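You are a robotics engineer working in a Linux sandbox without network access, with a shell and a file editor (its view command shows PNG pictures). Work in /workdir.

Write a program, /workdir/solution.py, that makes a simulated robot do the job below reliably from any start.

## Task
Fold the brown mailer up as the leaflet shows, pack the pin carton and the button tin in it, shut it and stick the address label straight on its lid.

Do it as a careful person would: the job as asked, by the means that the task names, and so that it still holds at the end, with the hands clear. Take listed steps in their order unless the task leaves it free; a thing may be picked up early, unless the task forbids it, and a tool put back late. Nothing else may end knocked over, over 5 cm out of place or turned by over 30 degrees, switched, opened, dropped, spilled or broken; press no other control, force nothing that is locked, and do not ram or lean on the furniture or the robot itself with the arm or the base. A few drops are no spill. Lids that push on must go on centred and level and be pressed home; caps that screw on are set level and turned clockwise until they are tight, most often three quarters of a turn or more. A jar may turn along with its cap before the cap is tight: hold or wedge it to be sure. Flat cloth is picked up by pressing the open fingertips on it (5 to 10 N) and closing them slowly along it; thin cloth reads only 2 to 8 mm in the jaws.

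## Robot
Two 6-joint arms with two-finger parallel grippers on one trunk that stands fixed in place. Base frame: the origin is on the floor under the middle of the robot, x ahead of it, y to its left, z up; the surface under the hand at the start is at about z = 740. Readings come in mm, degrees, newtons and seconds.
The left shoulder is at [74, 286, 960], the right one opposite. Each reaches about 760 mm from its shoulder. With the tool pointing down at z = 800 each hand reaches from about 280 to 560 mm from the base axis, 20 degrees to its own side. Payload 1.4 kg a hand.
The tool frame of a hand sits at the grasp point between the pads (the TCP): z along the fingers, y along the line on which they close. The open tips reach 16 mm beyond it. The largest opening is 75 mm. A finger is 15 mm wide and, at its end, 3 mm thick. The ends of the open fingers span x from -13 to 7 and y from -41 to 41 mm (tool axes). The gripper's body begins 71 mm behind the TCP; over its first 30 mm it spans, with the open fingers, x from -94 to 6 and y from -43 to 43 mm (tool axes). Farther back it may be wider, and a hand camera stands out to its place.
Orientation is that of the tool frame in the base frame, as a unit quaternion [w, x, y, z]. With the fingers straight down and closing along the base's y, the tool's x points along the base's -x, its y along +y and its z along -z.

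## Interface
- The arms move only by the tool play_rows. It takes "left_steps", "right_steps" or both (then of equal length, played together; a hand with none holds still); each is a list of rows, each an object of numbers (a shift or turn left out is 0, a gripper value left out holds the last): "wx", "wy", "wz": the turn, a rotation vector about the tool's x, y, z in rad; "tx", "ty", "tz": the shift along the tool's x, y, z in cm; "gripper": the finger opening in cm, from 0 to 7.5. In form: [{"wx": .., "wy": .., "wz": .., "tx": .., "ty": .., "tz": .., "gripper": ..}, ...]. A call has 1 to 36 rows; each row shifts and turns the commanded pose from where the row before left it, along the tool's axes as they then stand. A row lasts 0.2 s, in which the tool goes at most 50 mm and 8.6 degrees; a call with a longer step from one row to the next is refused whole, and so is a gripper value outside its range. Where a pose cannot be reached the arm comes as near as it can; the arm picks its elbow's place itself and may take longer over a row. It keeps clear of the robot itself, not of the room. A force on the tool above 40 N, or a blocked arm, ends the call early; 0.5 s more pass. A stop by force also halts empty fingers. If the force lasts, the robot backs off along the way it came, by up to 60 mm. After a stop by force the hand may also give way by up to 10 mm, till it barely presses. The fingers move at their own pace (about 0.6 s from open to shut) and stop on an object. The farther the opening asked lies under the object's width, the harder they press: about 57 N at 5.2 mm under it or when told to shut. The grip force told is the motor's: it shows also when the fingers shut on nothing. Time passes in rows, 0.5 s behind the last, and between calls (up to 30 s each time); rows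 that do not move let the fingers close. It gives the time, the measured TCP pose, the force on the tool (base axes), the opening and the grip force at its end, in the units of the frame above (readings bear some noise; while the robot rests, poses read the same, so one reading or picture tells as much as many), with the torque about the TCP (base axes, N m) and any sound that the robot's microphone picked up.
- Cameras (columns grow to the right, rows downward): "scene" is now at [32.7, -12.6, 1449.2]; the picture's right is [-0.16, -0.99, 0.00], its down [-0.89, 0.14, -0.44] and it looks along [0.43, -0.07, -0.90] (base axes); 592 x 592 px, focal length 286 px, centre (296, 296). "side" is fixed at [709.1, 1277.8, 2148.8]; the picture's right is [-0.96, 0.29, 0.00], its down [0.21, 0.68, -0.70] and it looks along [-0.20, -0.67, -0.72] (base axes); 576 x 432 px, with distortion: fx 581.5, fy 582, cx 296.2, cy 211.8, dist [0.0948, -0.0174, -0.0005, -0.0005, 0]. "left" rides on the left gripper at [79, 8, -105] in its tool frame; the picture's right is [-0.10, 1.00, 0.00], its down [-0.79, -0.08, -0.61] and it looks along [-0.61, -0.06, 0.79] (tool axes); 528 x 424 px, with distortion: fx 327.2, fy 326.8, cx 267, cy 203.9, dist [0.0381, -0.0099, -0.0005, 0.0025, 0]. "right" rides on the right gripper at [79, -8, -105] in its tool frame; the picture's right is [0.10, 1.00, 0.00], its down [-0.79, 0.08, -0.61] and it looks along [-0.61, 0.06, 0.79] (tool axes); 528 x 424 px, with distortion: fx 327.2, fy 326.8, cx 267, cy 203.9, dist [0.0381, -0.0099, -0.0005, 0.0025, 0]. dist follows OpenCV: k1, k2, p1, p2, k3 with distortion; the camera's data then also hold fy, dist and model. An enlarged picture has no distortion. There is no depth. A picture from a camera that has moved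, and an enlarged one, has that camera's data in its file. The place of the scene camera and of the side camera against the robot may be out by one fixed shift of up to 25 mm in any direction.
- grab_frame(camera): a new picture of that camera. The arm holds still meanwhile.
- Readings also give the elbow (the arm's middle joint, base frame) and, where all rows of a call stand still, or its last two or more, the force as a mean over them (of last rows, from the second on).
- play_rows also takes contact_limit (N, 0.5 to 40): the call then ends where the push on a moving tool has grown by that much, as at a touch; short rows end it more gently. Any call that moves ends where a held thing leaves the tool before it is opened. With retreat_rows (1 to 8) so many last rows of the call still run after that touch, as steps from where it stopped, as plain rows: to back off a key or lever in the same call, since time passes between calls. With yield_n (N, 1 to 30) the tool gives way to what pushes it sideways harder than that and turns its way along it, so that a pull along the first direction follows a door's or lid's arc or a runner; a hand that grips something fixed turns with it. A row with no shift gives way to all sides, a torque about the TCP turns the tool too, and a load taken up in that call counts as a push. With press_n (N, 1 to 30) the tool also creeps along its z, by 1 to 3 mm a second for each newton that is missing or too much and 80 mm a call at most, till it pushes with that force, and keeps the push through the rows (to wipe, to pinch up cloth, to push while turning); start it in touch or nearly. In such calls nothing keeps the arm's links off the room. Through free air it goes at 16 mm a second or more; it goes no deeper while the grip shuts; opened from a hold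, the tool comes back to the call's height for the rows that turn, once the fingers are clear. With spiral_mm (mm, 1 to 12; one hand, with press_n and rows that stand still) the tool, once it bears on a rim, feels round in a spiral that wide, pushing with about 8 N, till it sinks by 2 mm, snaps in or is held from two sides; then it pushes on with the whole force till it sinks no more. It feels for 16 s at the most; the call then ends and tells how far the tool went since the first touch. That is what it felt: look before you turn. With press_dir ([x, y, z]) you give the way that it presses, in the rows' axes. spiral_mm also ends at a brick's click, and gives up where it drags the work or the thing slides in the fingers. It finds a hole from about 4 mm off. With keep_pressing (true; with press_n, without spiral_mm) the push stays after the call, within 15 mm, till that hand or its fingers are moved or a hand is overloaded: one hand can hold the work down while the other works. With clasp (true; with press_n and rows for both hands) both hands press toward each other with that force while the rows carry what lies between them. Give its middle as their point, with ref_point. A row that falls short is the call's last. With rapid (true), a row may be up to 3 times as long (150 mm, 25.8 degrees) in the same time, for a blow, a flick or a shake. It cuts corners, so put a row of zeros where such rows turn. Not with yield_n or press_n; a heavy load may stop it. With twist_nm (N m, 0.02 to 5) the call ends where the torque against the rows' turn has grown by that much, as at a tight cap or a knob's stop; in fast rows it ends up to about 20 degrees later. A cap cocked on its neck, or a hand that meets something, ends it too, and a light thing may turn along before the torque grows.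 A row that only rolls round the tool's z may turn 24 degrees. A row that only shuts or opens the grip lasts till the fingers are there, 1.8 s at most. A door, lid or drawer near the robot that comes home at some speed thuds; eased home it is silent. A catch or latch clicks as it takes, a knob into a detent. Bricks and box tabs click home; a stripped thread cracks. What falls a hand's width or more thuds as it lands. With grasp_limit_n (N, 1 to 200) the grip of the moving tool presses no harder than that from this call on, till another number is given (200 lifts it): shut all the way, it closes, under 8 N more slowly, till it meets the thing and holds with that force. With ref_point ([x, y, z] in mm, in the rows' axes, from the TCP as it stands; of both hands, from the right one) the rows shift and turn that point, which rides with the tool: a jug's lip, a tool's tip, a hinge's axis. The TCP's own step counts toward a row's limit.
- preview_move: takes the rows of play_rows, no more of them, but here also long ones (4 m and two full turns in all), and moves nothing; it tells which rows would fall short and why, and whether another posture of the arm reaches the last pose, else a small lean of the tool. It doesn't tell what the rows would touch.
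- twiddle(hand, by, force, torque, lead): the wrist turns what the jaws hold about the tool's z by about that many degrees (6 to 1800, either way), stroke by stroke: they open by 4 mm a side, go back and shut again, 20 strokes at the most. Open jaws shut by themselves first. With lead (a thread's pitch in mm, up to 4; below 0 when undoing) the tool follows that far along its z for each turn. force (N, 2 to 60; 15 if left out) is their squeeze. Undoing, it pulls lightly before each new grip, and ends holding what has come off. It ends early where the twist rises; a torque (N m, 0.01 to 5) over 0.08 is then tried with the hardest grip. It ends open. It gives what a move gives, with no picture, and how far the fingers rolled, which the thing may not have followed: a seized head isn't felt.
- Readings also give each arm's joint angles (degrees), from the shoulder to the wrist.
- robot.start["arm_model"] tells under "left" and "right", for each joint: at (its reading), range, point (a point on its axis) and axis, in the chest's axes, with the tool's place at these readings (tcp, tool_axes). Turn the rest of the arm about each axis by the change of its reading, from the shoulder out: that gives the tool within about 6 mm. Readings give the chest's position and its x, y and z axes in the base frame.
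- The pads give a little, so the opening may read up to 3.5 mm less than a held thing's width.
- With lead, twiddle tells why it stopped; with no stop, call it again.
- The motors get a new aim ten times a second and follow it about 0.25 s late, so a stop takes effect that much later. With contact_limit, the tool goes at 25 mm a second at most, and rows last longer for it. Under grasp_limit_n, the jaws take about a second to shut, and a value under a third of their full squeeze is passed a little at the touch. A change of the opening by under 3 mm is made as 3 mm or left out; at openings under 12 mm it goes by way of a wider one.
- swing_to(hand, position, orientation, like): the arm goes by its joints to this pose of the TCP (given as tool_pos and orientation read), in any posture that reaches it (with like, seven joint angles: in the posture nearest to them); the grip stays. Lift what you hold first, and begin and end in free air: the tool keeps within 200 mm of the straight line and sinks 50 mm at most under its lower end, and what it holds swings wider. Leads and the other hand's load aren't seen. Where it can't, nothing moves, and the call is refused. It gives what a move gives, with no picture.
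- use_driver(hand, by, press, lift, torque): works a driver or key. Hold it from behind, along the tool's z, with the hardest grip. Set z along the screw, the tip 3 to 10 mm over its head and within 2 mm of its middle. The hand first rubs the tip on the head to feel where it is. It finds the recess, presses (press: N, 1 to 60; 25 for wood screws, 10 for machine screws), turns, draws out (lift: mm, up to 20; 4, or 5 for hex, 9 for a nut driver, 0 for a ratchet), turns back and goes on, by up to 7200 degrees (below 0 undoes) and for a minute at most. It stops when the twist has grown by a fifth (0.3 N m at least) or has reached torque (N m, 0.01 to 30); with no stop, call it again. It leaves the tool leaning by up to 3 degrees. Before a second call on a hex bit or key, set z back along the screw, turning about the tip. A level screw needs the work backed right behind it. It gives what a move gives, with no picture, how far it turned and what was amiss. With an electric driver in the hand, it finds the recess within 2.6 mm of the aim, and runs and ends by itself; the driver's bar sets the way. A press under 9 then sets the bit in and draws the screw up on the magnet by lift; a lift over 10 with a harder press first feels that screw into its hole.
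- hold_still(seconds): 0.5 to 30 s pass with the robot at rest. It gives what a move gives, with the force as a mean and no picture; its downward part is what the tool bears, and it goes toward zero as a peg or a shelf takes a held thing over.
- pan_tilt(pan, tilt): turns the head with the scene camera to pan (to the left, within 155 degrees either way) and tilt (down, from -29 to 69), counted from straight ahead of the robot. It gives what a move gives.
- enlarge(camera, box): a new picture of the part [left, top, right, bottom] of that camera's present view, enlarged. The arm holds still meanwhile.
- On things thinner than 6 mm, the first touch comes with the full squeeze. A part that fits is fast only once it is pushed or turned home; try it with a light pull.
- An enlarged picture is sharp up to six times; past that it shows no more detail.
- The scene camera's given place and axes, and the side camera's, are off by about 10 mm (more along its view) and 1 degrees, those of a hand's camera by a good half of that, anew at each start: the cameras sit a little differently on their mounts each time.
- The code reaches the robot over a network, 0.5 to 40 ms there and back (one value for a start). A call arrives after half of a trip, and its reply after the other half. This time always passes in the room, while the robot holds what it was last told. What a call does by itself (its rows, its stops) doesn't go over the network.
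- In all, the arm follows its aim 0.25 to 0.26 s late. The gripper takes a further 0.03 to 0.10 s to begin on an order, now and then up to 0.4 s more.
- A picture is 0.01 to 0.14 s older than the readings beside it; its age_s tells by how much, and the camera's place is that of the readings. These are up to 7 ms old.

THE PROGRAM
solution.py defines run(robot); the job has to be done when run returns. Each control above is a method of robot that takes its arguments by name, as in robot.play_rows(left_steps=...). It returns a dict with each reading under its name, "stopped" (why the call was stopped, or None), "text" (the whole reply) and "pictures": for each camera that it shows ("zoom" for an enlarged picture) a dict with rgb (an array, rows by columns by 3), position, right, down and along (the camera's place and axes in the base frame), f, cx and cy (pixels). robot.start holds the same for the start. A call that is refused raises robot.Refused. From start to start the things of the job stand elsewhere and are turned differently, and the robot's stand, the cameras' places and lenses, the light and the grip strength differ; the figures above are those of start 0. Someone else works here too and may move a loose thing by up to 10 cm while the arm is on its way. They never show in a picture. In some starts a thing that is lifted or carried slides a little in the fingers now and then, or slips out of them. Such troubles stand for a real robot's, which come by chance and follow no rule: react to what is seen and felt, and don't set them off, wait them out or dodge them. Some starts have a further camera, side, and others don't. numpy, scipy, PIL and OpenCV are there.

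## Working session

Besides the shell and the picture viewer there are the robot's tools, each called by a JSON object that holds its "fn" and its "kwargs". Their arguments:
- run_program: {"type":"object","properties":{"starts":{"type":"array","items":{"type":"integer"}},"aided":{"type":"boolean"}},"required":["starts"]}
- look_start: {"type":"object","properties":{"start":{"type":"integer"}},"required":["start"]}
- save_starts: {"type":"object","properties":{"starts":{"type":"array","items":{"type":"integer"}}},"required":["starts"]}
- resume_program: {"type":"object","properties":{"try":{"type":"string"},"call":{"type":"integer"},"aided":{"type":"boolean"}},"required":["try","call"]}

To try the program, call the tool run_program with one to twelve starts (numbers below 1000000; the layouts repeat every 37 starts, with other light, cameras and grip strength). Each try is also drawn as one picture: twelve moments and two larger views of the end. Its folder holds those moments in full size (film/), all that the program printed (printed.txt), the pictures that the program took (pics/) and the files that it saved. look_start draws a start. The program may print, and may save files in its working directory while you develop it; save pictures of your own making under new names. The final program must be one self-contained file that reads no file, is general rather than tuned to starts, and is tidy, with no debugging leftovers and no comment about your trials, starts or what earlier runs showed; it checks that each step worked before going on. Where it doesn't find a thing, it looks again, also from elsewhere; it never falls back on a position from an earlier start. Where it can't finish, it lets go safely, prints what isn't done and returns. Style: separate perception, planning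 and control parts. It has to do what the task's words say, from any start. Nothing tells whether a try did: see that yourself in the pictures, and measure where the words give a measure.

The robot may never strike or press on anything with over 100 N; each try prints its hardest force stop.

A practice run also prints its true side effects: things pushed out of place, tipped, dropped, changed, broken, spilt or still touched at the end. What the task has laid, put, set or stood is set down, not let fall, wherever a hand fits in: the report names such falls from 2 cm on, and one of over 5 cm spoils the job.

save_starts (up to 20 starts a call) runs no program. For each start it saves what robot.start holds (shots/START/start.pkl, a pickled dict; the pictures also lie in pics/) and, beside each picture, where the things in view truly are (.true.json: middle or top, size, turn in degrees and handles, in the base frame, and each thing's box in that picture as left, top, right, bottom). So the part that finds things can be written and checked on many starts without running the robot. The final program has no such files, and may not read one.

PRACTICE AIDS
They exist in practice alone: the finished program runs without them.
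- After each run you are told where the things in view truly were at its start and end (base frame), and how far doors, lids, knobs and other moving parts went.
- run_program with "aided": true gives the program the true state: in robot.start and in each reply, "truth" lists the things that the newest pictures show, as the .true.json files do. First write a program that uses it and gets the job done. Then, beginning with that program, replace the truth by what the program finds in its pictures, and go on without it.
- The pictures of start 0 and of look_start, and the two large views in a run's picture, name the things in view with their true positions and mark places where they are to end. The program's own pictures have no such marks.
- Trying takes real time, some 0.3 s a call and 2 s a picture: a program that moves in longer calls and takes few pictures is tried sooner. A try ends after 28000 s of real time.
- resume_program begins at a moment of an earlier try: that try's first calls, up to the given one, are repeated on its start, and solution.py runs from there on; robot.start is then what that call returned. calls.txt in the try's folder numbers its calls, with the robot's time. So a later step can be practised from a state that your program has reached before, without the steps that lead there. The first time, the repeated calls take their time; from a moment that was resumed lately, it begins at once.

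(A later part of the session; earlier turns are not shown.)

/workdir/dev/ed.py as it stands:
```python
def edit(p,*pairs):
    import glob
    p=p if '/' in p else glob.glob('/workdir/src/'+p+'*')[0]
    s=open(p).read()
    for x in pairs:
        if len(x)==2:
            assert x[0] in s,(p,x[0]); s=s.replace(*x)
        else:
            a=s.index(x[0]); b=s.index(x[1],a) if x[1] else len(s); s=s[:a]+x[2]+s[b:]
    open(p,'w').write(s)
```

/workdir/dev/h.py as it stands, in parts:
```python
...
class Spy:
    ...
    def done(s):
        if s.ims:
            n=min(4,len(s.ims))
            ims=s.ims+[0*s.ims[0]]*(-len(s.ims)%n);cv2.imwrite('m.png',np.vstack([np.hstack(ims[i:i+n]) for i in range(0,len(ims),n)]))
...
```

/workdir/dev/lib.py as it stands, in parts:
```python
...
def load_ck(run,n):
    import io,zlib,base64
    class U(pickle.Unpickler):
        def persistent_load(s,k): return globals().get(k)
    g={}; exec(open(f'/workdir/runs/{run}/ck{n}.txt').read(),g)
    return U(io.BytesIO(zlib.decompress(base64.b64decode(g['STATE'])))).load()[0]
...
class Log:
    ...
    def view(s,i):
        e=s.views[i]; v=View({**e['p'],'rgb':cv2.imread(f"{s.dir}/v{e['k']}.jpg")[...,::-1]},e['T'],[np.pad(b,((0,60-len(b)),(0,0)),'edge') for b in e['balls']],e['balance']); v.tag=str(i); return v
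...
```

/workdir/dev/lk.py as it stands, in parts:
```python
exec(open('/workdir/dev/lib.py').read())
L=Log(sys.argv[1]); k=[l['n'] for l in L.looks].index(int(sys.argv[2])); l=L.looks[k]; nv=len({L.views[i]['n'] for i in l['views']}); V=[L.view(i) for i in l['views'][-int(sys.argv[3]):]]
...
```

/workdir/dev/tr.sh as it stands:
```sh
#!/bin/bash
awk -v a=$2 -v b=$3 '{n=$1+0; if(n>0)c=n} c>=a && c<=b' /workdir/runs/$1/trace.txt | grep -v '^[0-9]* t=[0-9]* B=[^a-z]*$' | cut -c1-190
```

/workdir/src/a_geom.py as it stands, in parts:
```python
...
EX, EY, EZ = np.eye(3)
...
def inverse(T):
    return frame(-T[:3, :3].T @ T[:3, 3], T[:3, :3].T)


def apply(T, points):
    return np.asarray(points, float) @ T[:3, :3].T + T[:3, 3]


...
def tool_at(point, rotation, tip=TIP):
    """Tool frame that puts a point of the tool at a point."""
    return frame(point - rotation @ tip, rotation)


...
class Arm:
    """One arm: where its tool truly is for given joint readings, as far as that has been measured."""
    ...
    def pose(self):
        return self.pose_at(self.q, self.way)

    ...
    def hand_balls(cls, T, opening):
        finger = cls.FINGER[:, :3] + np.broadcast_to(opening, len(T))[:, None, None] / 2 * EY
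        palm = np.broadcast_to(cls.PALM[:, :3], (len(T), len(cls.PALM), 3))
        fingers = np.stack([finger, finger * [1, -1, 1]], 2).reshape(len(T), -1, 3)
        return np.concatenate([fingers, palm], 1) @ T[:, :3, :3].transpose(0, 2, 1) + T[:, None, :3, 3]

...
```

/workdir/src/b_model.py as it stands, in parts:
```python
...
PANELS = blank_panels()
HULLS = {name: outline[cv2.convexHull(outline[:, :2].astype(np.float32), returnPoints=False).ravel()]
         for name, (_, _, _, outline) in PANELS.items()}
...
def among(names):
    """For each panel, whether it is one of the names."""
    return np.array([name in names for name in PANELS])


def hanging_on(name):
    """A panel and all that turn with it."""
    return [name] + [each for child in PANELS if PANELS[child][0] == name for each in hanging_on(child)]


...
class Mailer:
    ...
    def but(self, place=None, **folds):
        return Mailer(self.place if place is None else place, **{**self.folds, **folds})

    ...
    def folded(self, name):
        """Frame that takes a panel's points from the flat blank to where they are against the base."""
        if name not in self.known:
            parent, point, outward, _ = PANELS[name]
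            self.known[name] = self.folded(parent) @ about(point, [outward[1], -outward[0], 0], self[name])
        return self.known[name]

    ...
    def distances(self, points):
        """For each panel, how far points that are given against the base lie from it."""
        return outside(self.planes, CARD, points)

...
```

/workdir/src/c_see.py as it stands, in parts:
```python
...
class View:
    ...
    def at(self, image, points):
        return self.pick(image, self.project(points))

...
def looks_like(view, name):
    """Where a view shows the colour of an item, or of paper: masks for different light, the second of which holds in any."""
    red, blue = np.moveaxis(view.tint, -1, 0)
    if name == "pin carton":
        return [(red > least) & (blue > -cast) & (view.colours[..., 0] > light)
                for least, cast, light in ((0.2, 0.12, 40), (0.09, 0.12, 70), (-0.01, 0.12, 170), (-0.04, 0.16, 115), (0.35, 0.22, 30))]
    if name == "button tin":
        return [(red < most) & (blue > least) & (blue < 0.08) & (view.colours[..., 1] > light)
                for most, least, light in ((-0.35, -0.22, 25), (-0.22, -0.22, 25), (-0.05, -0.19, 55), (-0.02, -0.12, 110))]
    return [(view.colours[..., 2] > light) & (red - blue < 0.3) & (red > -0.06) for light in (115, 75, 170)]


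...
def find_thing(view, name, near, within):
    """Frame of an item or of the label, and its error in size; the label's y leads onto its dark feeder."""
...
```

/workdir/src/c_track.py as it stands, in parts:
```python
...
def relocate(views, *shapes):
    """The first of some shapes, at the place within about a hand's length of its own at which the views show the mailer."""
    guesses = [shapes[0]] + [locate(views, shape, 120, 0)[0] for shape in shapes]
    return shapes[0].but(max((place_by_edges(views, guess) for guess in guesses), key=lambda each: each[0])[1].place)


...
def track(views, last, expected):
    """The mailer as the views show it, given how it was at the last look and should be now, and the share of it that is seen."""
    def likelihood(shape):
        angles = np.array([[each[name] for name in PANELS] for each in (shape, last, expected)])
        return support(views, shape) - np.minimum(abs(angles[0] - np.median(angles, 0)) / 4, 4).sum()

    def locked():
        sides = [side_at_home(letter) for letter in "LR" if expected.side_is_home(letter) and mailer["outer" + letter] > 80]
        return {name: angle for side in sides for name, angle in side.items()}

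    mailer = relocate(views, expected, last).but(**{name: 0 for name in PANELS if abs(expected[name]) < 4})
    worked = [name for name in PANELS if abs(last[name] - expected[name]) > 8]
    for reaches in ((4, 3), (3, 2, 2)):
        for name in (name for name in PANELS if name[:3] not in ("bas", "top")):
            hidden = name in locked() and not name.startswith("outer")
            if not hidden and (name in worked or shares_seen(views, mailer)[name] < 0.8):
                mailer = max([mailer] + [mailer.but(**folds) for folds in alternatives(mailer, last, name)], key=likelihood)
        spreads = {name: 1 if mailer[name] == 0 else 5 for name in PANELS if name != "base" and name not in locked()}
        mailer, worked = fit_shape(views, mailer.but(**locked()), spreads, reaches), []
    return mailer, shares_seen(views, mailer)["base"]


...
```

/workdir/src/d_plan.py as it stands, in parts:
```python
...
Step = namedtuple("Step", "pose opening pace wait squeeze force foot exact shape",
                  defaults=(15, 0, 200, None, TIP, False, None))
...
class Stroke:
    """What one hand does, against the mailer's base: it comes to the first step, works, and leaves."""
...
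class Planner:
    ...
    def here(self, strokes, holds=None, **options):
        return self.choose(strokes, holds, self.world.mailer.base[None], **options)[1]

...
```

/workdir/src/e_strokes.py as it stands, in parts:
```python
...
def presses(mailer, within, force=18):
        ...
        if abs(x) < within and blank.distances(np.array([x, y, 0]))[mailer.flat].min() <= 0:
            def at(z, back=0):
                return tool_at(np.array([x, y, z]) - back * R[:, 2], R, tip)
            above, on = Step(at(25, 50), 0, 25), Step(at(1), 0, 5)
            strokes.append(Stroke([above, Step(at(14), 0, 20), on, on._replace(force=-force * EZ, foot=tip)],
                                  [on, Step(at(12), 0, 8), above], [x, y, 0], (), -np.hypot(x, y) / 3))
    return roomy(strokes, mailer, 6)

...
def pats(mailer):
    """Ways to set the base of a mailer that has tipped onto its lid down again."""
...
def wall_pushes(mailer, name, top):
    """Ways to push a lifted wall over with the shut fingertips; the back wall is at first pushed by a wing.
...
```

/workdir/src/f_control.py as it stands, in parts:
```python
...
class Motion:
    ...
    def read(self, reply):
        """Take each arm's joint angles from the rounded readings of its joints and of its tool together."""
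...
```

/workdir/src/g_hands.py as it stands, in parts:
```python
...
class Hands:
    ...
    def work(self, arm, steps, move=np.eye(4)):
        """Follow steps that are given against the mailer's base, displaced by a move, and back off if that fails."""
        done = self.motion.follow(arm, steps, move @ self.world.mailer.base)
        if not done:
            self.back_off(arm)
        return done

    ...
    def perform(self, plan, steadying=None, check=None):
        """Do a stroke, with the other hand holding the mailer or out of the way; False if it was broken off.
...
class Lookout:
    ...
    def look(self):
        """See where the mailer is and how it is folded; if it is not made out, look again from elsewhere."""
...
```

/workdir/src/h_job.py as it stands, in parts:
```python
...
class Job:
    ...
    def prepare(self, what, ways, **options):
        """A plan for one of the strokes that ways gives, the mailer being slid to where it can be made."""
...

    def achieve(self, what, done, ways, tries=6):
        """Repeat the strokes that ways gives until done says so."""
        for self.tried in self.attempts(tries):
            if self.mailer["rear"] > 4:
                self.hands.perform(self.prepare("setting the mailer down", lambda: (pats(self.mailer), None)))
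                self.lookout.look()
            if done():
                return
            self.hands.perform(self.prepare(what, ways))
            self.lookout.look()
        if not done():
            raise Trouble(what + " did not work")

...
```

```bash
cd /workdir && python3 - <<'E'
exec(open('dev/ed.py').read())
edit('c_see',('''    return [(view.colours[..., 2] > light) & (red - blue < 0.3) & (red > -0.06) for light in (115, 75, 170)]''',
'''    white = (red - blue < 0.3) & (red + np.clip(blue + 0.2, 0, 0.14) > -0.06)
    return [white & (view.colours[..., 2] > light) for light in (115, 75, 170)]'''))
edit('c_track',('''    mailer = relocate(views, expected, last).but(**{name: 0 for name in PANELS if abs(expected[name]) < 4})
''','''    tilts = {0} | {shape["back"] for shape in (expected, last) if 10 < shape["back"] < 45}
    guesses = [relocate(views, *(shape.but(rear=tilt, back=tilt or shape["back"]) for shape in (expected, last))) for tilt in tilts]
    mailer = max(guesses, key=likelihood).but(**{name: 0 for name in PANELS if abs(expected[name]) < 4})
'''))
edit('e',('''            def at(z, back=0):
                return tool_at(np.array([x, y, z]) - back * R[:, 2], R, tip)
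            above, on = Step(at(25, 50), 0, 25), Step(at(1), 0, 5)
            strokes.append(Stroke([above, Step(at(14), 0, 20), on, on._replace(force=-force * EZ, foot=tip)],
                                  [on, Step(at(12), 0, 8), above], [x, y, 0], (), -np.hypot(x, y) / 3))
''','''            def at(z, pace, back=0):
                return Step(tool_at(np.array([x, y, z]) - back * R[:, 2], R, tip), 0, pace, shape=mailer)
            above, on = at(25, 25, 50), at(1, 5)
            strokes.append(Stroke([above, at(14, 20), on, on._replace(force=-force * EZ, foot=tip)],
                                  [on, at(12, 8), above], [x, y, 0], (), -np.hypot(x, y) / 3))
'''))
edit('h',('''    def achieve(self, what''','''    def level(self):
        """A mailer that has tipped onto its lid is patted down; if it tips again, its back wall is folded further."""
        for attempt in range(3):
            if self.mailer["rear"] > 4:
                self.hands.perform(self.prepare("setting the mailer down", lambda: (
                    wall_pushes(self.mailer.but(rear=0), "back", 100) if attempt else (pats(self.mailer), None))))
                self.lookout.look()

    def achieve(self, what'''),('''            if self.mailer["rear"] > 4:
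                self.hands.perform(self.prepare("setting the mailer down", lambda: (pats(self.mailer), None)))
                self.lookout.look()
            if done():''','''            self.level()
            if done():'''))
E
cat > /tmp/a.py <<'E'
exec(open('/workdir/dev/lib.py').read())
d=load_ck('122_start15',221); last=d['world'].mailer; exp=last.but(front=84); L=Log('122_start15'); V=[L.view(v['k']) for v in L.views if 233<v['n']<=237]
m,q=track(V,last,exp); print(m.place,{k:round(x) for k,x in m.folds.items() if abs(x)>3},q)
P=d['planner']; P.world.mailer=m; print(bool(P.here(pats(m)))); S,H=wall_pushes(m.but(rear=0),'back',100); print(len(S),len(H),bool(P.here(S,H)))
L=Log('122_start5'); k=[l['n'] for l in L.looks].index(741); m,q=track([L.view(i) for i in L.looks[k]['views']],L.m(k,'last'),L.m(k,'pred')); print(m['lid'],m['tuck'],q)
L=Log('122_start14'); print([round(find_thing(L.view(k),'label',[497,-415,815],150)[1],1) for k in range(33,42)])
E
python3 /tmp/a.py; grep -E '^#|slide' runs/122_start13/trace.txt | tail -9 | cut -c1-110; n=$(grep -E '^[0-9]+ t=.* w[LR]=-?[1-9][0-9]' runs/122_start13/trace.txt | head -1 | cut -d' ' -f1); dev/tr.sh 122_start13 $((n-6)) $((n+2)) | sed 's/ t=[0-9]*//' | cut -c1-130
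```

```text
[ 351.2   86.8 -100.2] {'front': 75, 'back': 31, 'rear': 32} 0.9385715938410081
True
123 76 True
74.40461596658831 106.04236189238513 0.9083582264832846
[inf, 0.7, inf, 2.8, 9.2, 3.9, inf, 13.6, inf]
#230 t=599  front=52   
#247 t=647 [308. 138. -73.] front=79   
#265 t=698  back=44 wL=24   
  slide to [ 330.  140. -150.]
#282 t=740 [ 331.  136. -139.]    
  slide to [ 330.  140. -160.]
#297 t=774  front=79   
#316 t=836 [ 357.  114. -149.] front=79 back=78 wR=33   
#322 t=848  front=79 wR=33   
251 r tip=[122 -28 -0] e=[1 7 10] F=[-0 1 22] w=0 B=[308 138 -73],0  
252 l tip=[-161 157 58] e=[1 -0 -1] F=[3 -5 2] w=0 B=[308 138 -73],0  
253 l tip=[-112 157 39] e=[-2 -0 -2] F=[-4 4 -3] w=0 B=[308 138 -73],0  
254 l tip=[-111 157 39] e=[-1 1 -2] F=[-4 4 -4] w=0 B=[308 138 -73],0  
255 l tip=[-111 156 41] e=[-1 -1 -0] F=[-4 4 -4] w=0 B=[308 138 -73],0  
256 l tip=[-97 49 96] e=[-0 5 -0] F=[-5 5 -1] w=0 B=[307 138 -73],2 wL=46 oR=2 beR=-2 lid=3 
258 l tip=[-160 144 89] e=[2 1 3] F=[3 -4 1] w=0 B=[307 138 -73],0 oR=-0 wL=24 back=44 
```

```bash
cd /workdir && cat > /tmp/a.py <<'E'
exec(open('/workdir/dev/lib.py').read())
def contact(st):
    o=[]
    for s in st.work[2:]:
        m=s.shape; b,r=Arm.hand_balls(s.pose[None],0)[0,:34],Arm.RADII[:34]; d=m.distances(b)[among(hanging_on('back'))].min(0)-r; i=d.argmin(); p=apply(inverse(m.folded('back')),b[i]); o.append((abs(p[0])-82,p[1]-54,d[i]))
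    return np.array(o)
for run in ('13','7','3','28','12'):
    L=Log(f'122_start{run}')
    for k,l in enumerate(L.looks[1:],1):
        if L.m(k,'pred')['back']>L.m(k,'last')['back']+5 and 20<L.m(k,'last')['back']<70:
            d=load_ck(f'122_start{run}',L.looks[k-1]['n']); P=d['planner']; P.whim=0; m=P.world.mailer; S,H=wall_pushes(m,'back',100 if m['back']<42 else 149); p=P.here(S,H)
            if p: c=contact(p.stroke); print(run,round(m['back']),p.stroke.poses[2][:3,2],*[f'{a:.0f}/{b:.0f}({e:.0f})' for a,b,e in c[:6:2]],'->',*[round(L.m(k)[n]) for n in ('back','wingL','wingR','lid')])
print(HULLS['wingR'][:,:2].round().T-[[82],[54]])
E
python3 /tmp/a.py; grep -E ' w[LR]=' runs/122_start7/trace.txt | head -3 | cut -c1-150;  grep -E '^3[01][0-9] t.*tip' runs/122_start13/trace.txt | sed -n 5,8p| cut -c1-130
```

```text
13 34 [ 1.   0.  -0.3] 49/109(0) 49/114(0) 49/117(0) -> 44 24 0 1
13 41 [-0.4 -0.7 -0.5] 39/143(-1) 31/112(-1) 22/105(-1) -> 78 24 33 0
7 34 [ 1.   0.  -0.3] 49/109(-1) 49/114(-1) 49/117(-1) -> 51 1 1 1
7 51 [ 1.   0.  -0.3] 49/112(2) 49/116(2) 5/88(1) -> 62 2 1 1
7 62 [ 0.8 -0.2 -0.5] 56/131(2) 31/108(3) -13/73(-0) -> 95 1 1 0
3 35 [-1.   0.  -0.3] 49/109(2) 49/114(2) 49/117(2) -> 49 0 1 1
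3 49 [-0.9 -0.2 -0.3] 50/115(5) 31/107(4) 10/91(4) -> 87 0 2 1
28 31 [ 1.   0.  -0.3] 49/109(-1) 49/113(-1) 49/117(-1) -> 50 1 0 1
28 48 [-1.   0.  -0.3] 49/112(1) 49/116(1) 10/92(1) -> 64 1 2 1
28 64 [-0.8 -0.2 -0.5] 48/119(7) 29/112(6) -19/73(2) -> 95 1 1 0
12 34 [ 1.   0.  -0.3] 49/109(-0) 49/114(-0) 49/117(-0) -> 50 2 0 1
12 48 [ 1.   0.  -0.3] 49/112(2) 49/116(2) 10/93(1) -> 78 2 0 1
[[  0.  10.  18.  26.  36.  49.  49.   0.]
 [ 62.  63.  67.  73.  85. 104. 139. 157.]]
428 t=1074 l tip=[-97 46 95] e=[0 4 -1] F=[-0 4 -2] w=0 B=[475 61 -69],0 wL=6 lid=4 
430 t=1085 l tip=[-161 140 86] e=[1 -0 -1] F=[1 0 -0] w=0 B=[475 61 -69],0 wL=1 back=51 
719 t=1856 l tip=[-83 5 14] e=[4 4 3] F=[0 -1 1] w=33 r tip=[29 -58 38] e=[-4 6 6] F=[1 -1 1] w=2 B=[485 61 -68],0 iL=60 back=86 wL=5 stopped in row 8
307 t=807 l tip=[-172 5 -0] e=[-18 4 12] F=[-3 0 20] w=0 r tip=[103 -16 13] e=[24 -19 12] F=[8 -4 14] w=0 B=[359 115 -149],0 wR=58
309 t=821 r tip=[164 66 134] e=[-0 -1 0] F=[-3 -0 -3] w=0 B=[359 115 -149],0 wR=33 beR=1 
310 t=824 l tip=[-170 -2 73] e=[-1 -1 -2] F=[0 1 -2] w=0 B=[357 114 -149],0  
311 t=830 l tip=[5 -195 293] e=[0 1 -0] F=[2 1 -1] w=75 B=[357 114 -149],0 back=78 
```

```bash
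cd /workdir && wc src/*.py && ls && cat mk.sh && cat exp/s1.py && cat src/h_job.py
```

```text
   339   1921  14056 src/a_geom.py
   166    855   7034 src/b_model.py
   356   2381  18895 src/c_see.py
   172   1304  10148 src/c_track.py
   417   2804  23543 src/d_plan.py
   585   4812  35157 src/e_strokes.py
   180   1146   9921 src/f_control.py
   317   1692  15573 src/g_hands.py
   339   1517  15589 src/h_job.py
  2871  18432 149916 total
__pycache__
dev
exp
mk.sh
off.txt
old
pics
runs
shots
solution.py
src
start0
#!/bin/bash
# mk.sh exp/file [run call]...
cd /workdir; f=$1; shift; { cat src/*.py dev/h.py
while [ $# -gt 0 ]; do cat runs/$1/ck$2.txt; echo "STATES[$(awk -v n=$2 '$1==n{print $2}' runs/$1/calls.txt)]=STATE"; shift 2; done; cat $f; } > solution.py; python3 -m py_compile solution.py
QUIET=True
def main(j,spy): whole(j,spy)


# =========================================================================== control: the job

class Job:
    """Does the steps one after the other, and looks after each whether it has worked."""

    def __init__(self, robot):
        self.motion, self.world = Motion(robot), World()
        self.arms = self.motion.arms
        self.planner = Planner(self.world, self.arms)
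        self.hands = Hands(self.motion, Eyes(robot, self.arms), self.planner)
        self.lookout = Lookout(self.hands)
        self.packed = []  # the corners of the items in the mailer, against its base
        self.tried = 0  # strokes made so far for the step in hand

    @property
    def mailer(self):
        return self.world.mailer

    def slide(self, route):
        """Slide the mailer along a route, as far as the hands can go."""
        plan, place = self.planner.tow(route)
        if plan:
            done = self.hands.perform(plan)
        else:
            strokes, place = self.planner.drag(route)
            done = self.hands.drag(strokes)
        if done:
            self.world.mailer = self.mailer.but(place)
        self.lookout.look()

    def attempts(self, count):
        """Count some attempts, with more and more liberty to do things in another way."""
        for attempt in range(count):
            self.planner.whim = 5 * attempt
            yield attempt

    def prepare(self, what, ways, **options):
        """A plan for one of the strokes that ways gives, the mailer being slid to where it can be made."""
        for _ in range(7):
            strokes, holds = ways()
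            plan = self.planner.here(strokes, holds, **options)
            if plan:
                return plan
            route = self.planner.route(strokes, holds, 24, **options)
            if route is None:
                break
            self.slide(route)
            self.planner.whim += 3
        raise Trouble("there is no room on the table for " + what)

    def level(self):
        """A mailer that has tipped onto its lid is patted down; if it tips again, its back wall is folded further."""
        for attempt in range(3):
            if self.mailer["rear"] > 4:
                self.hands.perform(self.prepare("setting the mailer down", lambda: (
                    wall_pushes(self.mailer.but(rear=0), "back", 100) if attempt else (pats(self.mailer), None))))
                self.lookout.look()

    def achieve(self, what, done, ways, tries=6):
        """Repeat the strokes that ways gives until done says so."""
        for self.tried in self.attempts(tries):
            self.level()
            if done():
                return
            self.hands.perform(self.prepare(what, ways))
            self.lookout.look()
        if not done():
            raise Trouble(what + " did not work")

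    def set_up(self):
        self.lookout.calibrate()
        self.lookout.survey()
        self.lookout.look()

    def lay_out(self):
        """Turn the flat mailer so that its front is about towards the robot; later steps slide it on as they need."""
        for _ in self.attempts(6):
            route = self.planner.route(front_folds(self.mailer.but(front=45), [59]))
            if route is None or norm((route[-1] - route[0]) * [1, 1, 3]) < 70:
                return
            self.slide(route)

    def raise_walls(self):
        """The back wall is half raised first, as a low lid tips the mailer and an upright one is in the hands' way."""
        def lift(name, least):
            self.achieve(f"lifting the {name} wall", lambda: self.mailer[name] > least,
                         lambda: (lifts(self.mailer, name), None), 8)

        def push(name, least, top):
            self.achieve(f"folding the {name} wall", lambda: self.mailer[name] > least,
                         lambda: wall_pushes(self.mailer, name, top + min(2 * self.tried, 7)))
        lift("back", 27)
        lift("front", 39)
        self.achieve("folding the front wall", lambda: self.mailer["front"] > 62, lambda: (front_folds(self.mailer), None), 4)
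        push("back", 42, 100)
        push("front", 75, 149)
        push("back", 83, 149)

    def turn_ears(self):
        for name in ("back_earR", "front_earR", "back_earL", "front_earL"):
            self.achieve("turning an ear in", lambda: self.mailer[name] > 68,
                         lambda: ear_pushes(self.mailer, name), 6)

    def close_side(self, letter):
        def ways():
            for ear in ("back_ear" + letter, "front_ear" + letter):
                if self.mailer[ear] < 58:
                    return ear_pushes(self.mailer, ear)
            if self.mailer["outer" + letter] < 32:
                return side_lifts(self.mailer, letter)
            lean = self.mailer["back"] + self.mailer["lid"] / 2
            loose = not any(map(self.mailer.side_is_home, "LR"))
            if loose and not 84.5 < lean < 90 and not {self.tried - 2, self.tried - 1} <= settings:
                settings.add(self.tried)
                return back_settings(self.mailer)
            return roll_overs(self.mailer, letter)
        settings = set()
        self.achieve("closing a side", lambda: self.mailer.side_is_home(letter), ways, 10)

    def pack(self, name, x, squeeze):
        """Set an item down in the mailer, x to the right of its middle, holding it with a force of squeeze."""
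        def picks(arm):
            plans = {pitch: self.planner.here(item_picks(self.mailer, things[name], pitch, squeeze), spare=[name], arms=[arm])
                     for pitch in ITEM_PITCHES}
            return {pitch: plan for pitch, plan in plans.items() if plan}

        def ways():
            drops.update({drop: pitch for pitch in pitches for drop in item_drops(self.mailer, name, item_grip(pitch), squeeze, x)})
            return list(drops), None

        def in_place(arm):
            return confirmed or self.lookout.still_at(arm, name, things[name].T)

        things = self.world.things
        for attempt in self.attempts(8):
            before, drops = things[name], {}
            self.lookout.find_item(name)
            confirmed = attempt > 0 and gap(before.T, things[name].T)[0] < 5
            if self.mailer.holds(things[name]):
                item = things.pop(name)
                self.packed.append(apply(inverse(self.mailer.base) @ item.T, item.outline))
                return
            arm = max(self.arms, key=lambda arm: len(picks(arm)))
            pitches = list(picks(arm))
            if pitches:
                drop = self.prepare("packing", ways, spare=ITEMS, arms=[arm])
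                self.hands.make_way(arm, self.mailer.base @ drop.stroke.poses)
                pick = picks(arm).get(drops[drop.stroke])
                if pick and self.hands.perform(pick, check=in_place):
                    self.transfer(name, pick, x, squeeze)
            else:
                plan, shift = self.planner.fetch(name)
                if self.hands.perform(plan, check=in_place):
                    things[name] = things[name].at(frame(shift) @ things[name].T)
        raise Trouble(f"packing the {name} did not work")

    def transfer(self, name, pick, x, squeeze):
        """Carry an item that has been picked up into the mailer; if that cannot be done, put it back."""
        arm, base, item = pick.arm, self.mailer.base, self.world.things.pop(name)
        grip = inverse(item.T) @ base @ pick.stroke.work[-1].pose
        try:
            self.set_down(arm, name, grip, x, squeeze)
            T = arm.pose @ inverse(grip)
            item = item.at(level_frame([*T[:2, 3], bearing(T[:3, 0])], item.T[2, 3]))
        except Trouble:
            self.hands.carry(arm, base @ pick.stroke.poses[-1], item_load(name, grip))
            self.motion.follow(arm, pick.stroke.work[::-1], base)
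        finally:
            self.world.things[name] = item
        self.hands.busy.discard(arm)

    def set_down(self, arm, name, grip, x, squeeze):
        """Lower a held item into the mailer and let go of it, unless it slips out on the way."""
        def holding():
            return abs(arm.opening - ITEMS[name][1]) < 6

        def planned(grip):
            return self.planner.here(item_drops(self.mailer, name, grip, squeeze, x, floor), spare=ITEMS, arms=[arm])

        floor = ITEM_HEIGHT * any((corners[:, 0] * np.sign(x)).max() > 4 for corners in self.packed)
        for _ in range(4):
            plan = planned(grip)
            if not (holding() and plan):
                break
            self.hands.make_way(arm, self.mailer.base @ plan.stroke.poses)
            arrived = self.hands.carry(arm, self.mailer.base @ plan.stroke.poses[0], item_load(name, grip))
            if arrived and self.hands.mailer_stays(arm):
                drop = (planned(self.lookout.grip_on(arm, name, grip)) or plan).stroke
                if holding() and self.motion.follow(arm, [step._replace(opening=0) for step in drop.work], self.mailer.base):
                    self.hands.finish(arm, drop)
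                    return
        if arm.opening > 8:
            raise Trouble(f"the {name} cannot be set down")

    def fold_tuck(self):
        """The tuck flap is to keep enough of its fold to be guided in, and enough spring to keep the lid shut."""
        top = 110
        self.lookout.look()
        for _ in self.attempts(6):
            if self.mailer["tuck"] > 57:
                return
            self.hands.perform(self.prepare("folding the tuck flap", lambda: tuck_folds(self.mailer, top)))
            self.lookout.look()
            top += 7 if self.mailer["tuck"] > 48 else 2
        raise Trouble("folding the tuck flap did not work")

    def fold_wings(self):
        """Each hand lays a wing flat while the other one holds the lid."""
        for _ in self.attempts(4):
            last, first = sorted("LR", key=lambda letter: self.mailer["wing" + letter])
            if self.mailer["wing" + last] > 90:
                return
            plan = self.prepare("folding the wings", lambda: (wing_folds(self.mailer, last), wing_folds(self.mailer, first)))
            grip = self.planner.here(lid_grips(self.mailer, last), arms=[plan.arm])
            self.hands.perform(plan, grip and grip.stroke)
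            self.lookout.look()
        if min(self.mailer["wingL"], self.mailer["wingR"]) < 85:
            raise Trouble("folding the wings did not work")

    def shut_lid(self):
        def ways():
            if self.mailer["lid"] > 63 and self.mailer["tuck"] > 85:
                return lid_presses(self.mailer), None
            return tuck_ins(self.mailer)
        self.achieve("shutting the lid", lambda: self.mailer["lid"] > 87, ways, 5)

    def take_label(self):
        """Peel the label off its feeder; gives the hand's grip on it and the plan for pressing it on, or None."""
        def picks(arm):
            plans = {grip: self.planner.here(label_picks(self.mailer, label, grip), spare=["feeder"], arms=[arm])
                     for grip in LABEL_GRIPS}
            return {grip: plan for grip, plan in plans.items() if plan}

        def ways():
            lays.update({lay: grip for grip in grips for lay in label_lays(self.mailer, grip)})
            return label_dabs(self.mailer, [(0, 22)]), list(lays)

        def in_place(arm):
            return self.tried > 0 and gap(before, label)[0] < 5 or self.lookout.still_at(arm, "label", label)

        before = self.world.label
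        self.lookout.find_label()
        label, lays = self.world.label, {}
        arm = max(self.arms, key=lambda arm: len(picks(arm)))
        grips = picks(arm)
        if not grips:
            raise Trouble("the label is out of reach")
        plan = self.prepare("sticking the label on", ways, arms=[self.planner.other(arm)])
        pick = picks(arm).get(lays[plan.hold])
        return (lays[plan.hold], plan) if pick and self.hands.perform(pick, check=in_place) else None

    def lay_label(self, grip, plan):
        """Bring the held label square over its place, lay it on and press it, and let go; False if it is not in the hand."""
        presser, press, arm, lay = plan
        move, load = np.eye(4), TIP + [[-30, 0, LABEL_FREE], [30, 0, LABEL_FREE]]
        for _ in range(3):
            self.hands.make_way(arm, self.mailer.base @ lay.poses)
            if self.hands.carry(arm, self.mailer.base @ lay.poses[0], load) and self.hands.mailer_stays(arm):
                break
        self.hands.travel(presser, self.planner.vantage(presser, 20))
        for _ in range(5):
            self.motion.follow(arm, [lay.work[1]._replace(exact=False)], move @ self.mailer.base)
            label = self.lookout.label_in(arm, grip)
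            if label is None:
                self.hands.back_off(arm)
                return False
            more = squaring(self.mailer, label)
            far, angle = gap(label, more @ label)
            if far < 4 and angle < 1.2:
                break
            move = blend(move, more @ move, 0.8)
        if self.hands.work(arm, lay.work[2:], move):
            pressing = self.hands.begin(presser, press)
            self.hands.finish(arm, lay, move)
            if pressing:
                self.hands.finish(presser, press)
        return True

    def stick_label(self):
        spots = list(product((-18, 18), (34, 17, 0, -17, -35)))
        for self.tried in self.attempts(4):
            if self.lookout.label_on_lid() is None:
                taken = self.take_label()
                if taken:
                    self.lay_label(*taken)
                self.lookout.look()
            elif self.hands.perform(self.prepare("pressing the label on", lambda: (label_dabs(self.mailer, spots), None))):
                self.lookout.look()
                label = self.lookout.label_on_lid()
                if label is not None and abs(bearing(label[:3, 0])) < 6:
                    return
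                break
        raise Trouble("the label does not lie straight on the lid")

    def stand_clear(self):
        self.hands.let_go()
        for arm in self.arms:
            self.hands.go(arm, self.planner.parked(arm))

    def steps(self):
        """What is to be done, in the leaflet's order."""
        return {
            "finding the things": self.set_up,
            "laying the mailer out": self.lay_out,
            "raising the front and back walls": self.raise_walls,
            "turning the ears in": self.turn_ears,
            "closing the left side": lambda: self.close_side("L"),
            "closing the right side": lambda: self.close_side("R"),
            "packing the button tin": lambda: self.pack("button tin", 34, 12),
            "packing the pin carton": lambda: self.pack("pin carton", -32, 6),
            "folding the tuck flap": self.fold_tuck,
            "folding the wings": self.fold_wings,
            "shutting the lid": self.shut_lid,
            "sticking the label on": self.stick_label,
            "seeing that the lid stays shut": self.shut_lid,
        }


def run(robot):
    job, troubles = Job(robot), (Trouble, robot.Refused)
    left = job.steps()
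    try:
        for name, step in list(left.items()):
            try:
                step()
            except troubles:
                job.hands.let_go()
                if job.lookout.seen:
                    job.lookout.look()
                step()
            del left[name]
    except troubles as trouble:
        print(f"Stopped: {trouble}. Not done: {', '.join(left)}.")
    try:
        job.stand_clear()
    except troubles as trouble:
        print(f"The hands are not parked: {trouble}.")
```

```bash
cd /workdir && cat src/g_hands.py
```

```text
# =========================================================================== control: working with the hands

class Hands:
    """Carries plans out."""

    def __init__(self, motion, eyes, planner):
        self.motion, self.eyes, self.planner = motion, eyes, planner
        self.world, self.arms, self.busy = planner.world, planner.arms, planner.busy

    def way_to(self, arm, goal, opening, load=None):
        """Rows that lead through free air to the joint readings goal; the other arm is parked if it bars the way."""
        try:
            return np.vstack([arm.aim, self.planner.path(arm, goal, opening, load)])
        except Trouble:
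            other = self.planner.other(arm)
            if other in self.busy:
                raise
            self.motion.glide(other, self.planner.path(other, self.planner.parked(other), other.opening), other.opening)
            return np.vstack([arm.aim, self.planner.path(arm, goal, opening, load)])

    def travel(self, arm, goal, opening=75):
        """Take an arm through free air to the joint readings goal."""
        for _ in range(2):
            if np.abs(goal - arm.aim).max() < 1e-3:
                return
            narrow = min(opening, arm.opening)
            rows = self.way_to(arm, goal, narrow)
            if self.motion.glide(arm, np.vstack([rows[1:], goal]), [narrow] * (len(rows) - 1) + [opening]):
                return self.motion.trim(arm, 0.7)
            self.motion.glide(arm, rows[norm(rows - arm.q).argmin()::-1][:4], narrow)
        raise Trouble(f"the {arm.hand} arm is blocked")

    def carry(self, arm, pose, load):
        """Take a hand and the points of its load to a pose; False if the robot stopped on the way."""
        self.busy.add(arm)
        return self.motion.glide(arm, self.way_to(arm, arm.reach(pose)[0], arm.opening, load)[1:], 0, carrying=True)

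    def park(self, arm):
        self.travel(arm, self.planner.parked(arm))

    def make_way(self, arm, poses):
        """Park the other arm if it stands where an arm is to go."""
        other = self.planner.other(arm)
        if other not in self.busy and apart(arm.balls(arm.reach(poses)[0], 75), other.standing).min() < 50:
            self.park(other)

    def go(self, arm, goal):
        self.make_way(arm, arm.pose_at(goal))
        self.travel(arm, goal)

    def back_off(self, arm):
        """Let go, and draw the fingers out the way they point."""
        opening = min(75, arm.opening + 16) if arm.opening > 1 else 0
        self.busy.discard(arm)
        for _ in range(3):
            out = frame(15 * EZ) @ arm.aimed @ frame(-65 * EZ)
            self.motion.play({arm: [(arm.aim, opening)] * 3})
            if self.motion.glide(arm, arm.reach(between(arm.aimed, out, 12, 6))[0], opening):
                return

    def let_go(self):
        for arm in sorted(self.busy, key=lambda arm: -arm.pose[2, 3]):
            self.back_off(arm)

    def work(self, arm, steps, move=np.eye(4)):
        """Follow steps that are given against the mailer's base, displaced by a move, and back off if that fails."""
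        done = self.motion.follow(arm, steps, move @ self.world.mailer.base)
        if not done:
            self.back_off(arm)
        return done

    def mailer_stays(self, arm):
        """Glance at the mailer before a hand touches it; False if it has been moved by more than a stroke can allow for."""
        before = self.world.mailer
        views = [self.eyes.view("scene", widened(before.corners, 110)), self.eyes.view(arm.hand)]
        self.world.mailer = displaced(views, before)
        return self.world.mailer.offset(before) < 18

    def begin(self, arm, stroke, check=None):
        """Bring a hand to a stroke's first step and, if check agrees there, do its work; if False, the hand is clear."""
        try:
            self.travel(arm, arm.reach(self.world.mailer.base @ stroke.poses[0])[0], stroke.openings[0])
        except Trouble:
            return False
        if check and not check(arm):
            return False
        self.busy.add(arm)
        return self.work(arm, stroke.work[1:])

    def finish(self, arm, stroke, move=np.eye(4)):
        done = self.work(arm, stroke.leave, move)
        self.busy.discard(arm)
        return done

    def perform(self, plan, steadying=None, check=None):
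        """Do a stroke, with the other hand holding the mailer or out of the way; False if it was broken off.

        The working hand does the hold steadying, if that is given, until the other one has taken hold.
        check tells a hand that has come near whether its goal is still in place, if that is not the mailer.
        """
        world, before, (arm, stroke, helper, hold) = self.world, self.world.mailer, plan
        check = check or self.mailer_stays

        def expect(step):
            folds = step.shape.folds if step.shape else {}
            world.mailer = world.mailer.but(**{name: angle for name, angle in folds.items() if angle != before[name]})

        self.make_way(helper or arm, before.base @ (hold or stroke).poses)
        if steadying and not self.begin(arm, steadying, check):
            return False
        held = not hold or self.begin(helper, hold, check)
        if steadying:
            self.finish(arm, steadying)
        if not held:
            return False
        if hold:
            expect(hold.work[-1])
        pressed = hold and len(hold.footing)
        done = self.begin(arm, stroke, None if pressed else check) and self.finish(arm, stroke)
        if done:
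            expect(stroke.leave[-1])
        if hold:
            self.make_way(helper, before.base @ hold.poses)
            self.finish(helper, hold)
            expect(hold.leave[-1])
        world.mailer = world.mailer.but(heel=0)
        return done

    def drag(self, strokes):
        """Slide the mailer under the fingertips of both hands."""
        self.make_way(self.arms[0], self.world.mailer.base @ strokes[self.arms[0]].poses[:3])
        pressing = list(takewhile(lambda arm: self.begin(arm, strokes[arm], self.mailer_stays), self.arms))
        base = self.world.mailer.base

        def catching_up(arm):
            last, rest = strokes[arm].leave[-4:-2]
            lag = (apply(last.pose, TIP) - apply(inverse(base) @ arm.pose, TIP)) * [1, 1, 0]
            return [last._replace(pose=frame(unit(lag) * min(norm(lag), 30)) @ last.pose), rest]
        done = (len(pressing) == 2 and self.motion.follow_together({arm: strokes[arm].leave[:-3] for arm in pressing}, base)
                and self.motion.follow_together({arm: catching_up(arm) for arm in pressing}, base))
        for arm in pressing:
            if done:
                self.work(arm, strokes[arm].leave[-2:])
            else:
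                self.back_off(arm)
        self.busy.clear()
        return done


# =========================================================================== control: looking about

class Lookout:
    """Brings the cameras to where they see something, and keeps the world up to date."""

    def __init__(self, hands):
        self.eyes, self.hands, self.planner, self.world, self.arms = hands.eyes, hands, hands.planner, hands.world, hands.arms
        self.seen = None  # the mailer at the last look

    def watch(self, aside=0):
        """Put both hands where their cameras overlook the mailer."""
        goals = {arm: self.planner.vantage(arm, aside) for arm in self.arms}
        for arm in sorted(goals, key=lambda arm: -apart(arm.balls(goals[arm], 75), self.planner.other(arm).standing)[0]):
            self.hands.go(arm, goals[arm])

    def overviews(self):
        """Views of the table, first from the fixed cameras and then from the hands as they go over it."""
        for camera in self.eyes.fixed:
            yield self.eyes.view(camera, rectangle(700, 1400) + [500, 0, TABLE])
        for (x, y), arm in product(((430, 330), (430, 80), (300, 480), (560, 400)), self.arms):
            self.hands.go(arm, self.planner.looks_down(arm, np.array([x, y * arm.side, TABLE]), (400, 460))[0])
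            yield self.eyes.view(arm.hand)

    def find_blank(self):
        found = []
        for view in self.overviews():
            found.append(locate([view], Mailer([410, 40, 0]), 270, 180))
            mailer, share = max(found, key=lambda each: each[1])
            if share > (0.6 if len(found) < 5 else 0.35):
                return mailer
        raise Trouble("the mailer is not to be seen")

    def sight_blank(self, camera, within):
        """A camera's frame against the flat mailer, with its covariance."""
        mailer = self.world.mailer
        view = self.eyes.view(camera, widened(mailer.corners, within) if camera in self.eyes.fixed else None)
        view.T = mailer.base @ inverse(locate([view], mailer, within, 0)[0].base) @ view.T
        spread = camera_by_blank(view, mailer)
        return inverse(mailer.base) @ view.T, spread

    def blank_in_scene(self):
        """The flat mailer as the scene camera sees it."""
        view = self.eyes.view("scene", widened(self.world.mailer.corners, 130))
        return locate([view], self.world.mailer, 130, 0)[0]

    def calibrate(self):
        """Measure the errors of the arms and of the cameras, with the flat mailer as the target, which has to lie still."""
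        world = self.world
        for _ in range(3):
            self.watch()
            world.mailer = self.find_blank()
            self.hands.park(self.arms[1])
            before = self.blank_in_scene()
            self.measure_arms()
            if self.blank_in_scene().offset(before) < 12:
                break
        for name in self.eyes.fixed:
            self.eyes.fixed[name] = world.mailer.base @ self.sight_blank(name, 60)[0]
        self.seen = world.mailer

    def measure_arms(self):
        world, sightings = self.world, []
        for arm in self.arms:
            for count, q in enumerate(self.planner.round_trip(arm, apply(world.mailer.base, 50 * EY), 12)):
                self.hands.travel(arm, q)
                camera, spread = self.sight_blank(arm.hand, 90 if count < 4 else 45)
                if spread is not None:
                    sightings.append(Sighting(arm, arm.q, arm.way, camera, spread))
                    if count in (0, 3):
                        world.mailer = calibrate(self.arms, sightings, world.mailer)
            self.hands.park(arm)
        world.mailer = calibrate(self.arms, sightings, world.mailer)

    def survey(self):
        """Find the table's edge and all that stands on it."""
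        views = list(islice(self.overviews(), len(self.eyes.fixed) + 2))
        self.world.edge = find_table_edge(views)
        self.world.things["leaflet"] = find_leaflet(views) or self.world.things["leaflet"]
        self.find_label()
        for name in ITEMS:
            self.find_item(name)

    def spot(self, view, name, near, within):
        view.hide(self.world.things["leaflet"])
        return find_thing(view, name, near, within)

    def find(self, name, z, last, tolerance):
        """Frame of a thing, which is looked for from close by: where it was last seen, then wherever it seems to be."""
        def guesses():
            if last is not None:
                yield np.r_[last[:2, 3], z]
            for view in self.overviews():
                T, error = self.spot(view, name, [420, 0, z], 680)
                if error < 18:
                    yield T[:3, 3]

        for near in guesses():
            arm = min(self.arms, key=lambda arm: norm(arm.shoulder - near))
            for q in self.planner.looks_down(arm, near, (240, 290)):
                self.hands.go(arm, q)
                view = self.eyes.view(arm.hand, widened(near[None], 130))
                T, error = self.spot(view, name, near, 150)
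                if error < tolerance:
                    fitted, share = fit_thing([view], name, T, [0, 0, 3, 5, 5, 0])
                    if share > 0.6:
                        return fitted if name in ITEMS else T
        raise Trouble(f"the {name} is not to be seen")

    def find_item(self, name):
        world, last = self.world, self.world.things.get(name)
        packed = last is not None and world.mailer.holds(last)
        T = self.find(name, TABLE + ITEM_HEIGHT / 2 + CARD * packed, last and last.T, 16)
        world.things[name] = Prism(T, rectangle(*ITEMS[name]), ITEM_HEIGHT)

    def find_label(self):
        world = self.world
        world.label = self.find("label", TABLE + FEEDER_HEIGHT, world.label, 5)
        world.things["feeder"] = Prism(world.label @ frame([0, 28, -FEEDER_HEIGHT / 2]), rectangle(120, 143), FEEDER_HEIGHT)

    def still_at(self, arm, name, T):
        """Whether a hand that has come near a thing sees it where it was."""
        seen, share = fit_thing([self.eyes.view(arm.hand, widened(T[None, :3, 3], 110))], name, T, [0, 0, 8, 15, 15, 0])
        far, angle = gap(T, seen)
        return share > 0.6 and far < (9 if name in ITEMS else 16) and angle < 9

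    def grip_on(self, arm, name, grip):
        """The tool's frame against the item that it holds, which may have slid between the fingers."""
        view, T = self.eyes.view(arm.hand), arm.pose @ inverse(grip)
        away = np.sign((T - view.T)[:3, 3] @ T[:3, 0])  # the far half of its top mirrors the room
        view.hide(Prism(T @ frame(40 * away * EX), rectangle(90, 70), ITEM_HEIGHT))
        seen, share = fit_thing([view], name, T, [0, 1.5, 0, 8, 1, 2])
        return inverse(seen) @ arm.pose if share > 0.6 else grip

    def label_in(self, arm, grip):
        """Frame of the label that a hand holds over the mailer, or None if it is not there."""
        world, T = self.world, arm.pose @ inverse(peeled(0, 0, *grip))
        points = widened(np.vstack([world.mailer.corners, T[:3, 3]]), 40)
        views = [self.eyes.view(camera, points) for camera in self.eyes.lenses if camera != arm.hand]
        box = fit_shape(views, world.mailer, {}, (4, 3, 2))
        T, share = fit_thing(views, "label", T, [6, 3, 6, 8, 8, 5])
        return world.mailer.base @ inverse(box.base) @ T if share > 0.6 else None

    def label_on_lid(self):
        """Frame of the label against its place on the lid, or None if it is not seen there."""
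        seat = self.world.mailer.base @ label_seat(self.world.mailer)
        views = [self.eyes.view(camera, widened(seat[None, :3, 3], 110)) for camera in self.eyes.lenses]
        T, share = fit_thing(views, "label", seat, [0, 0, 8, 15, 15, 2])
        return inverse(seat) @ T if share > 0.6 and gap(seat, T)[0] < 60 else None

    def look(self):
        """See where the mailer is and how it is folded; if it is not made out, look again from elsewhere."""
        world, around, best = self.world, 60, (0.6, None)
        for aside in (0, 20, -25, 35, 0):
            self.watch(aside)
            views = [self.eyes.view(camera, widened(world.mailer.corners, around)) for camera in self.eyes.lenses]
            mailer, share = track(views, self.seen, world.mailer)
            if share > 0.75 and mailer.offset(world.mailer) < 70 and around == 60:
                best = share, mailer
                break
            if share > 0.6:
                best, world.mailer, around = max(best, (share, mailer), key=lambda each: each[0]), world.mailer.but(mailer.place), 60
            else:
                world.mailer, around = locate(views, world.mailer, 240, 180)[0], 220 if around == 60 else 60
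        if best[1] is None:
            raise Trouble("the mailer cannot be made out")
        self.seen = world.mailer = best[1]
```

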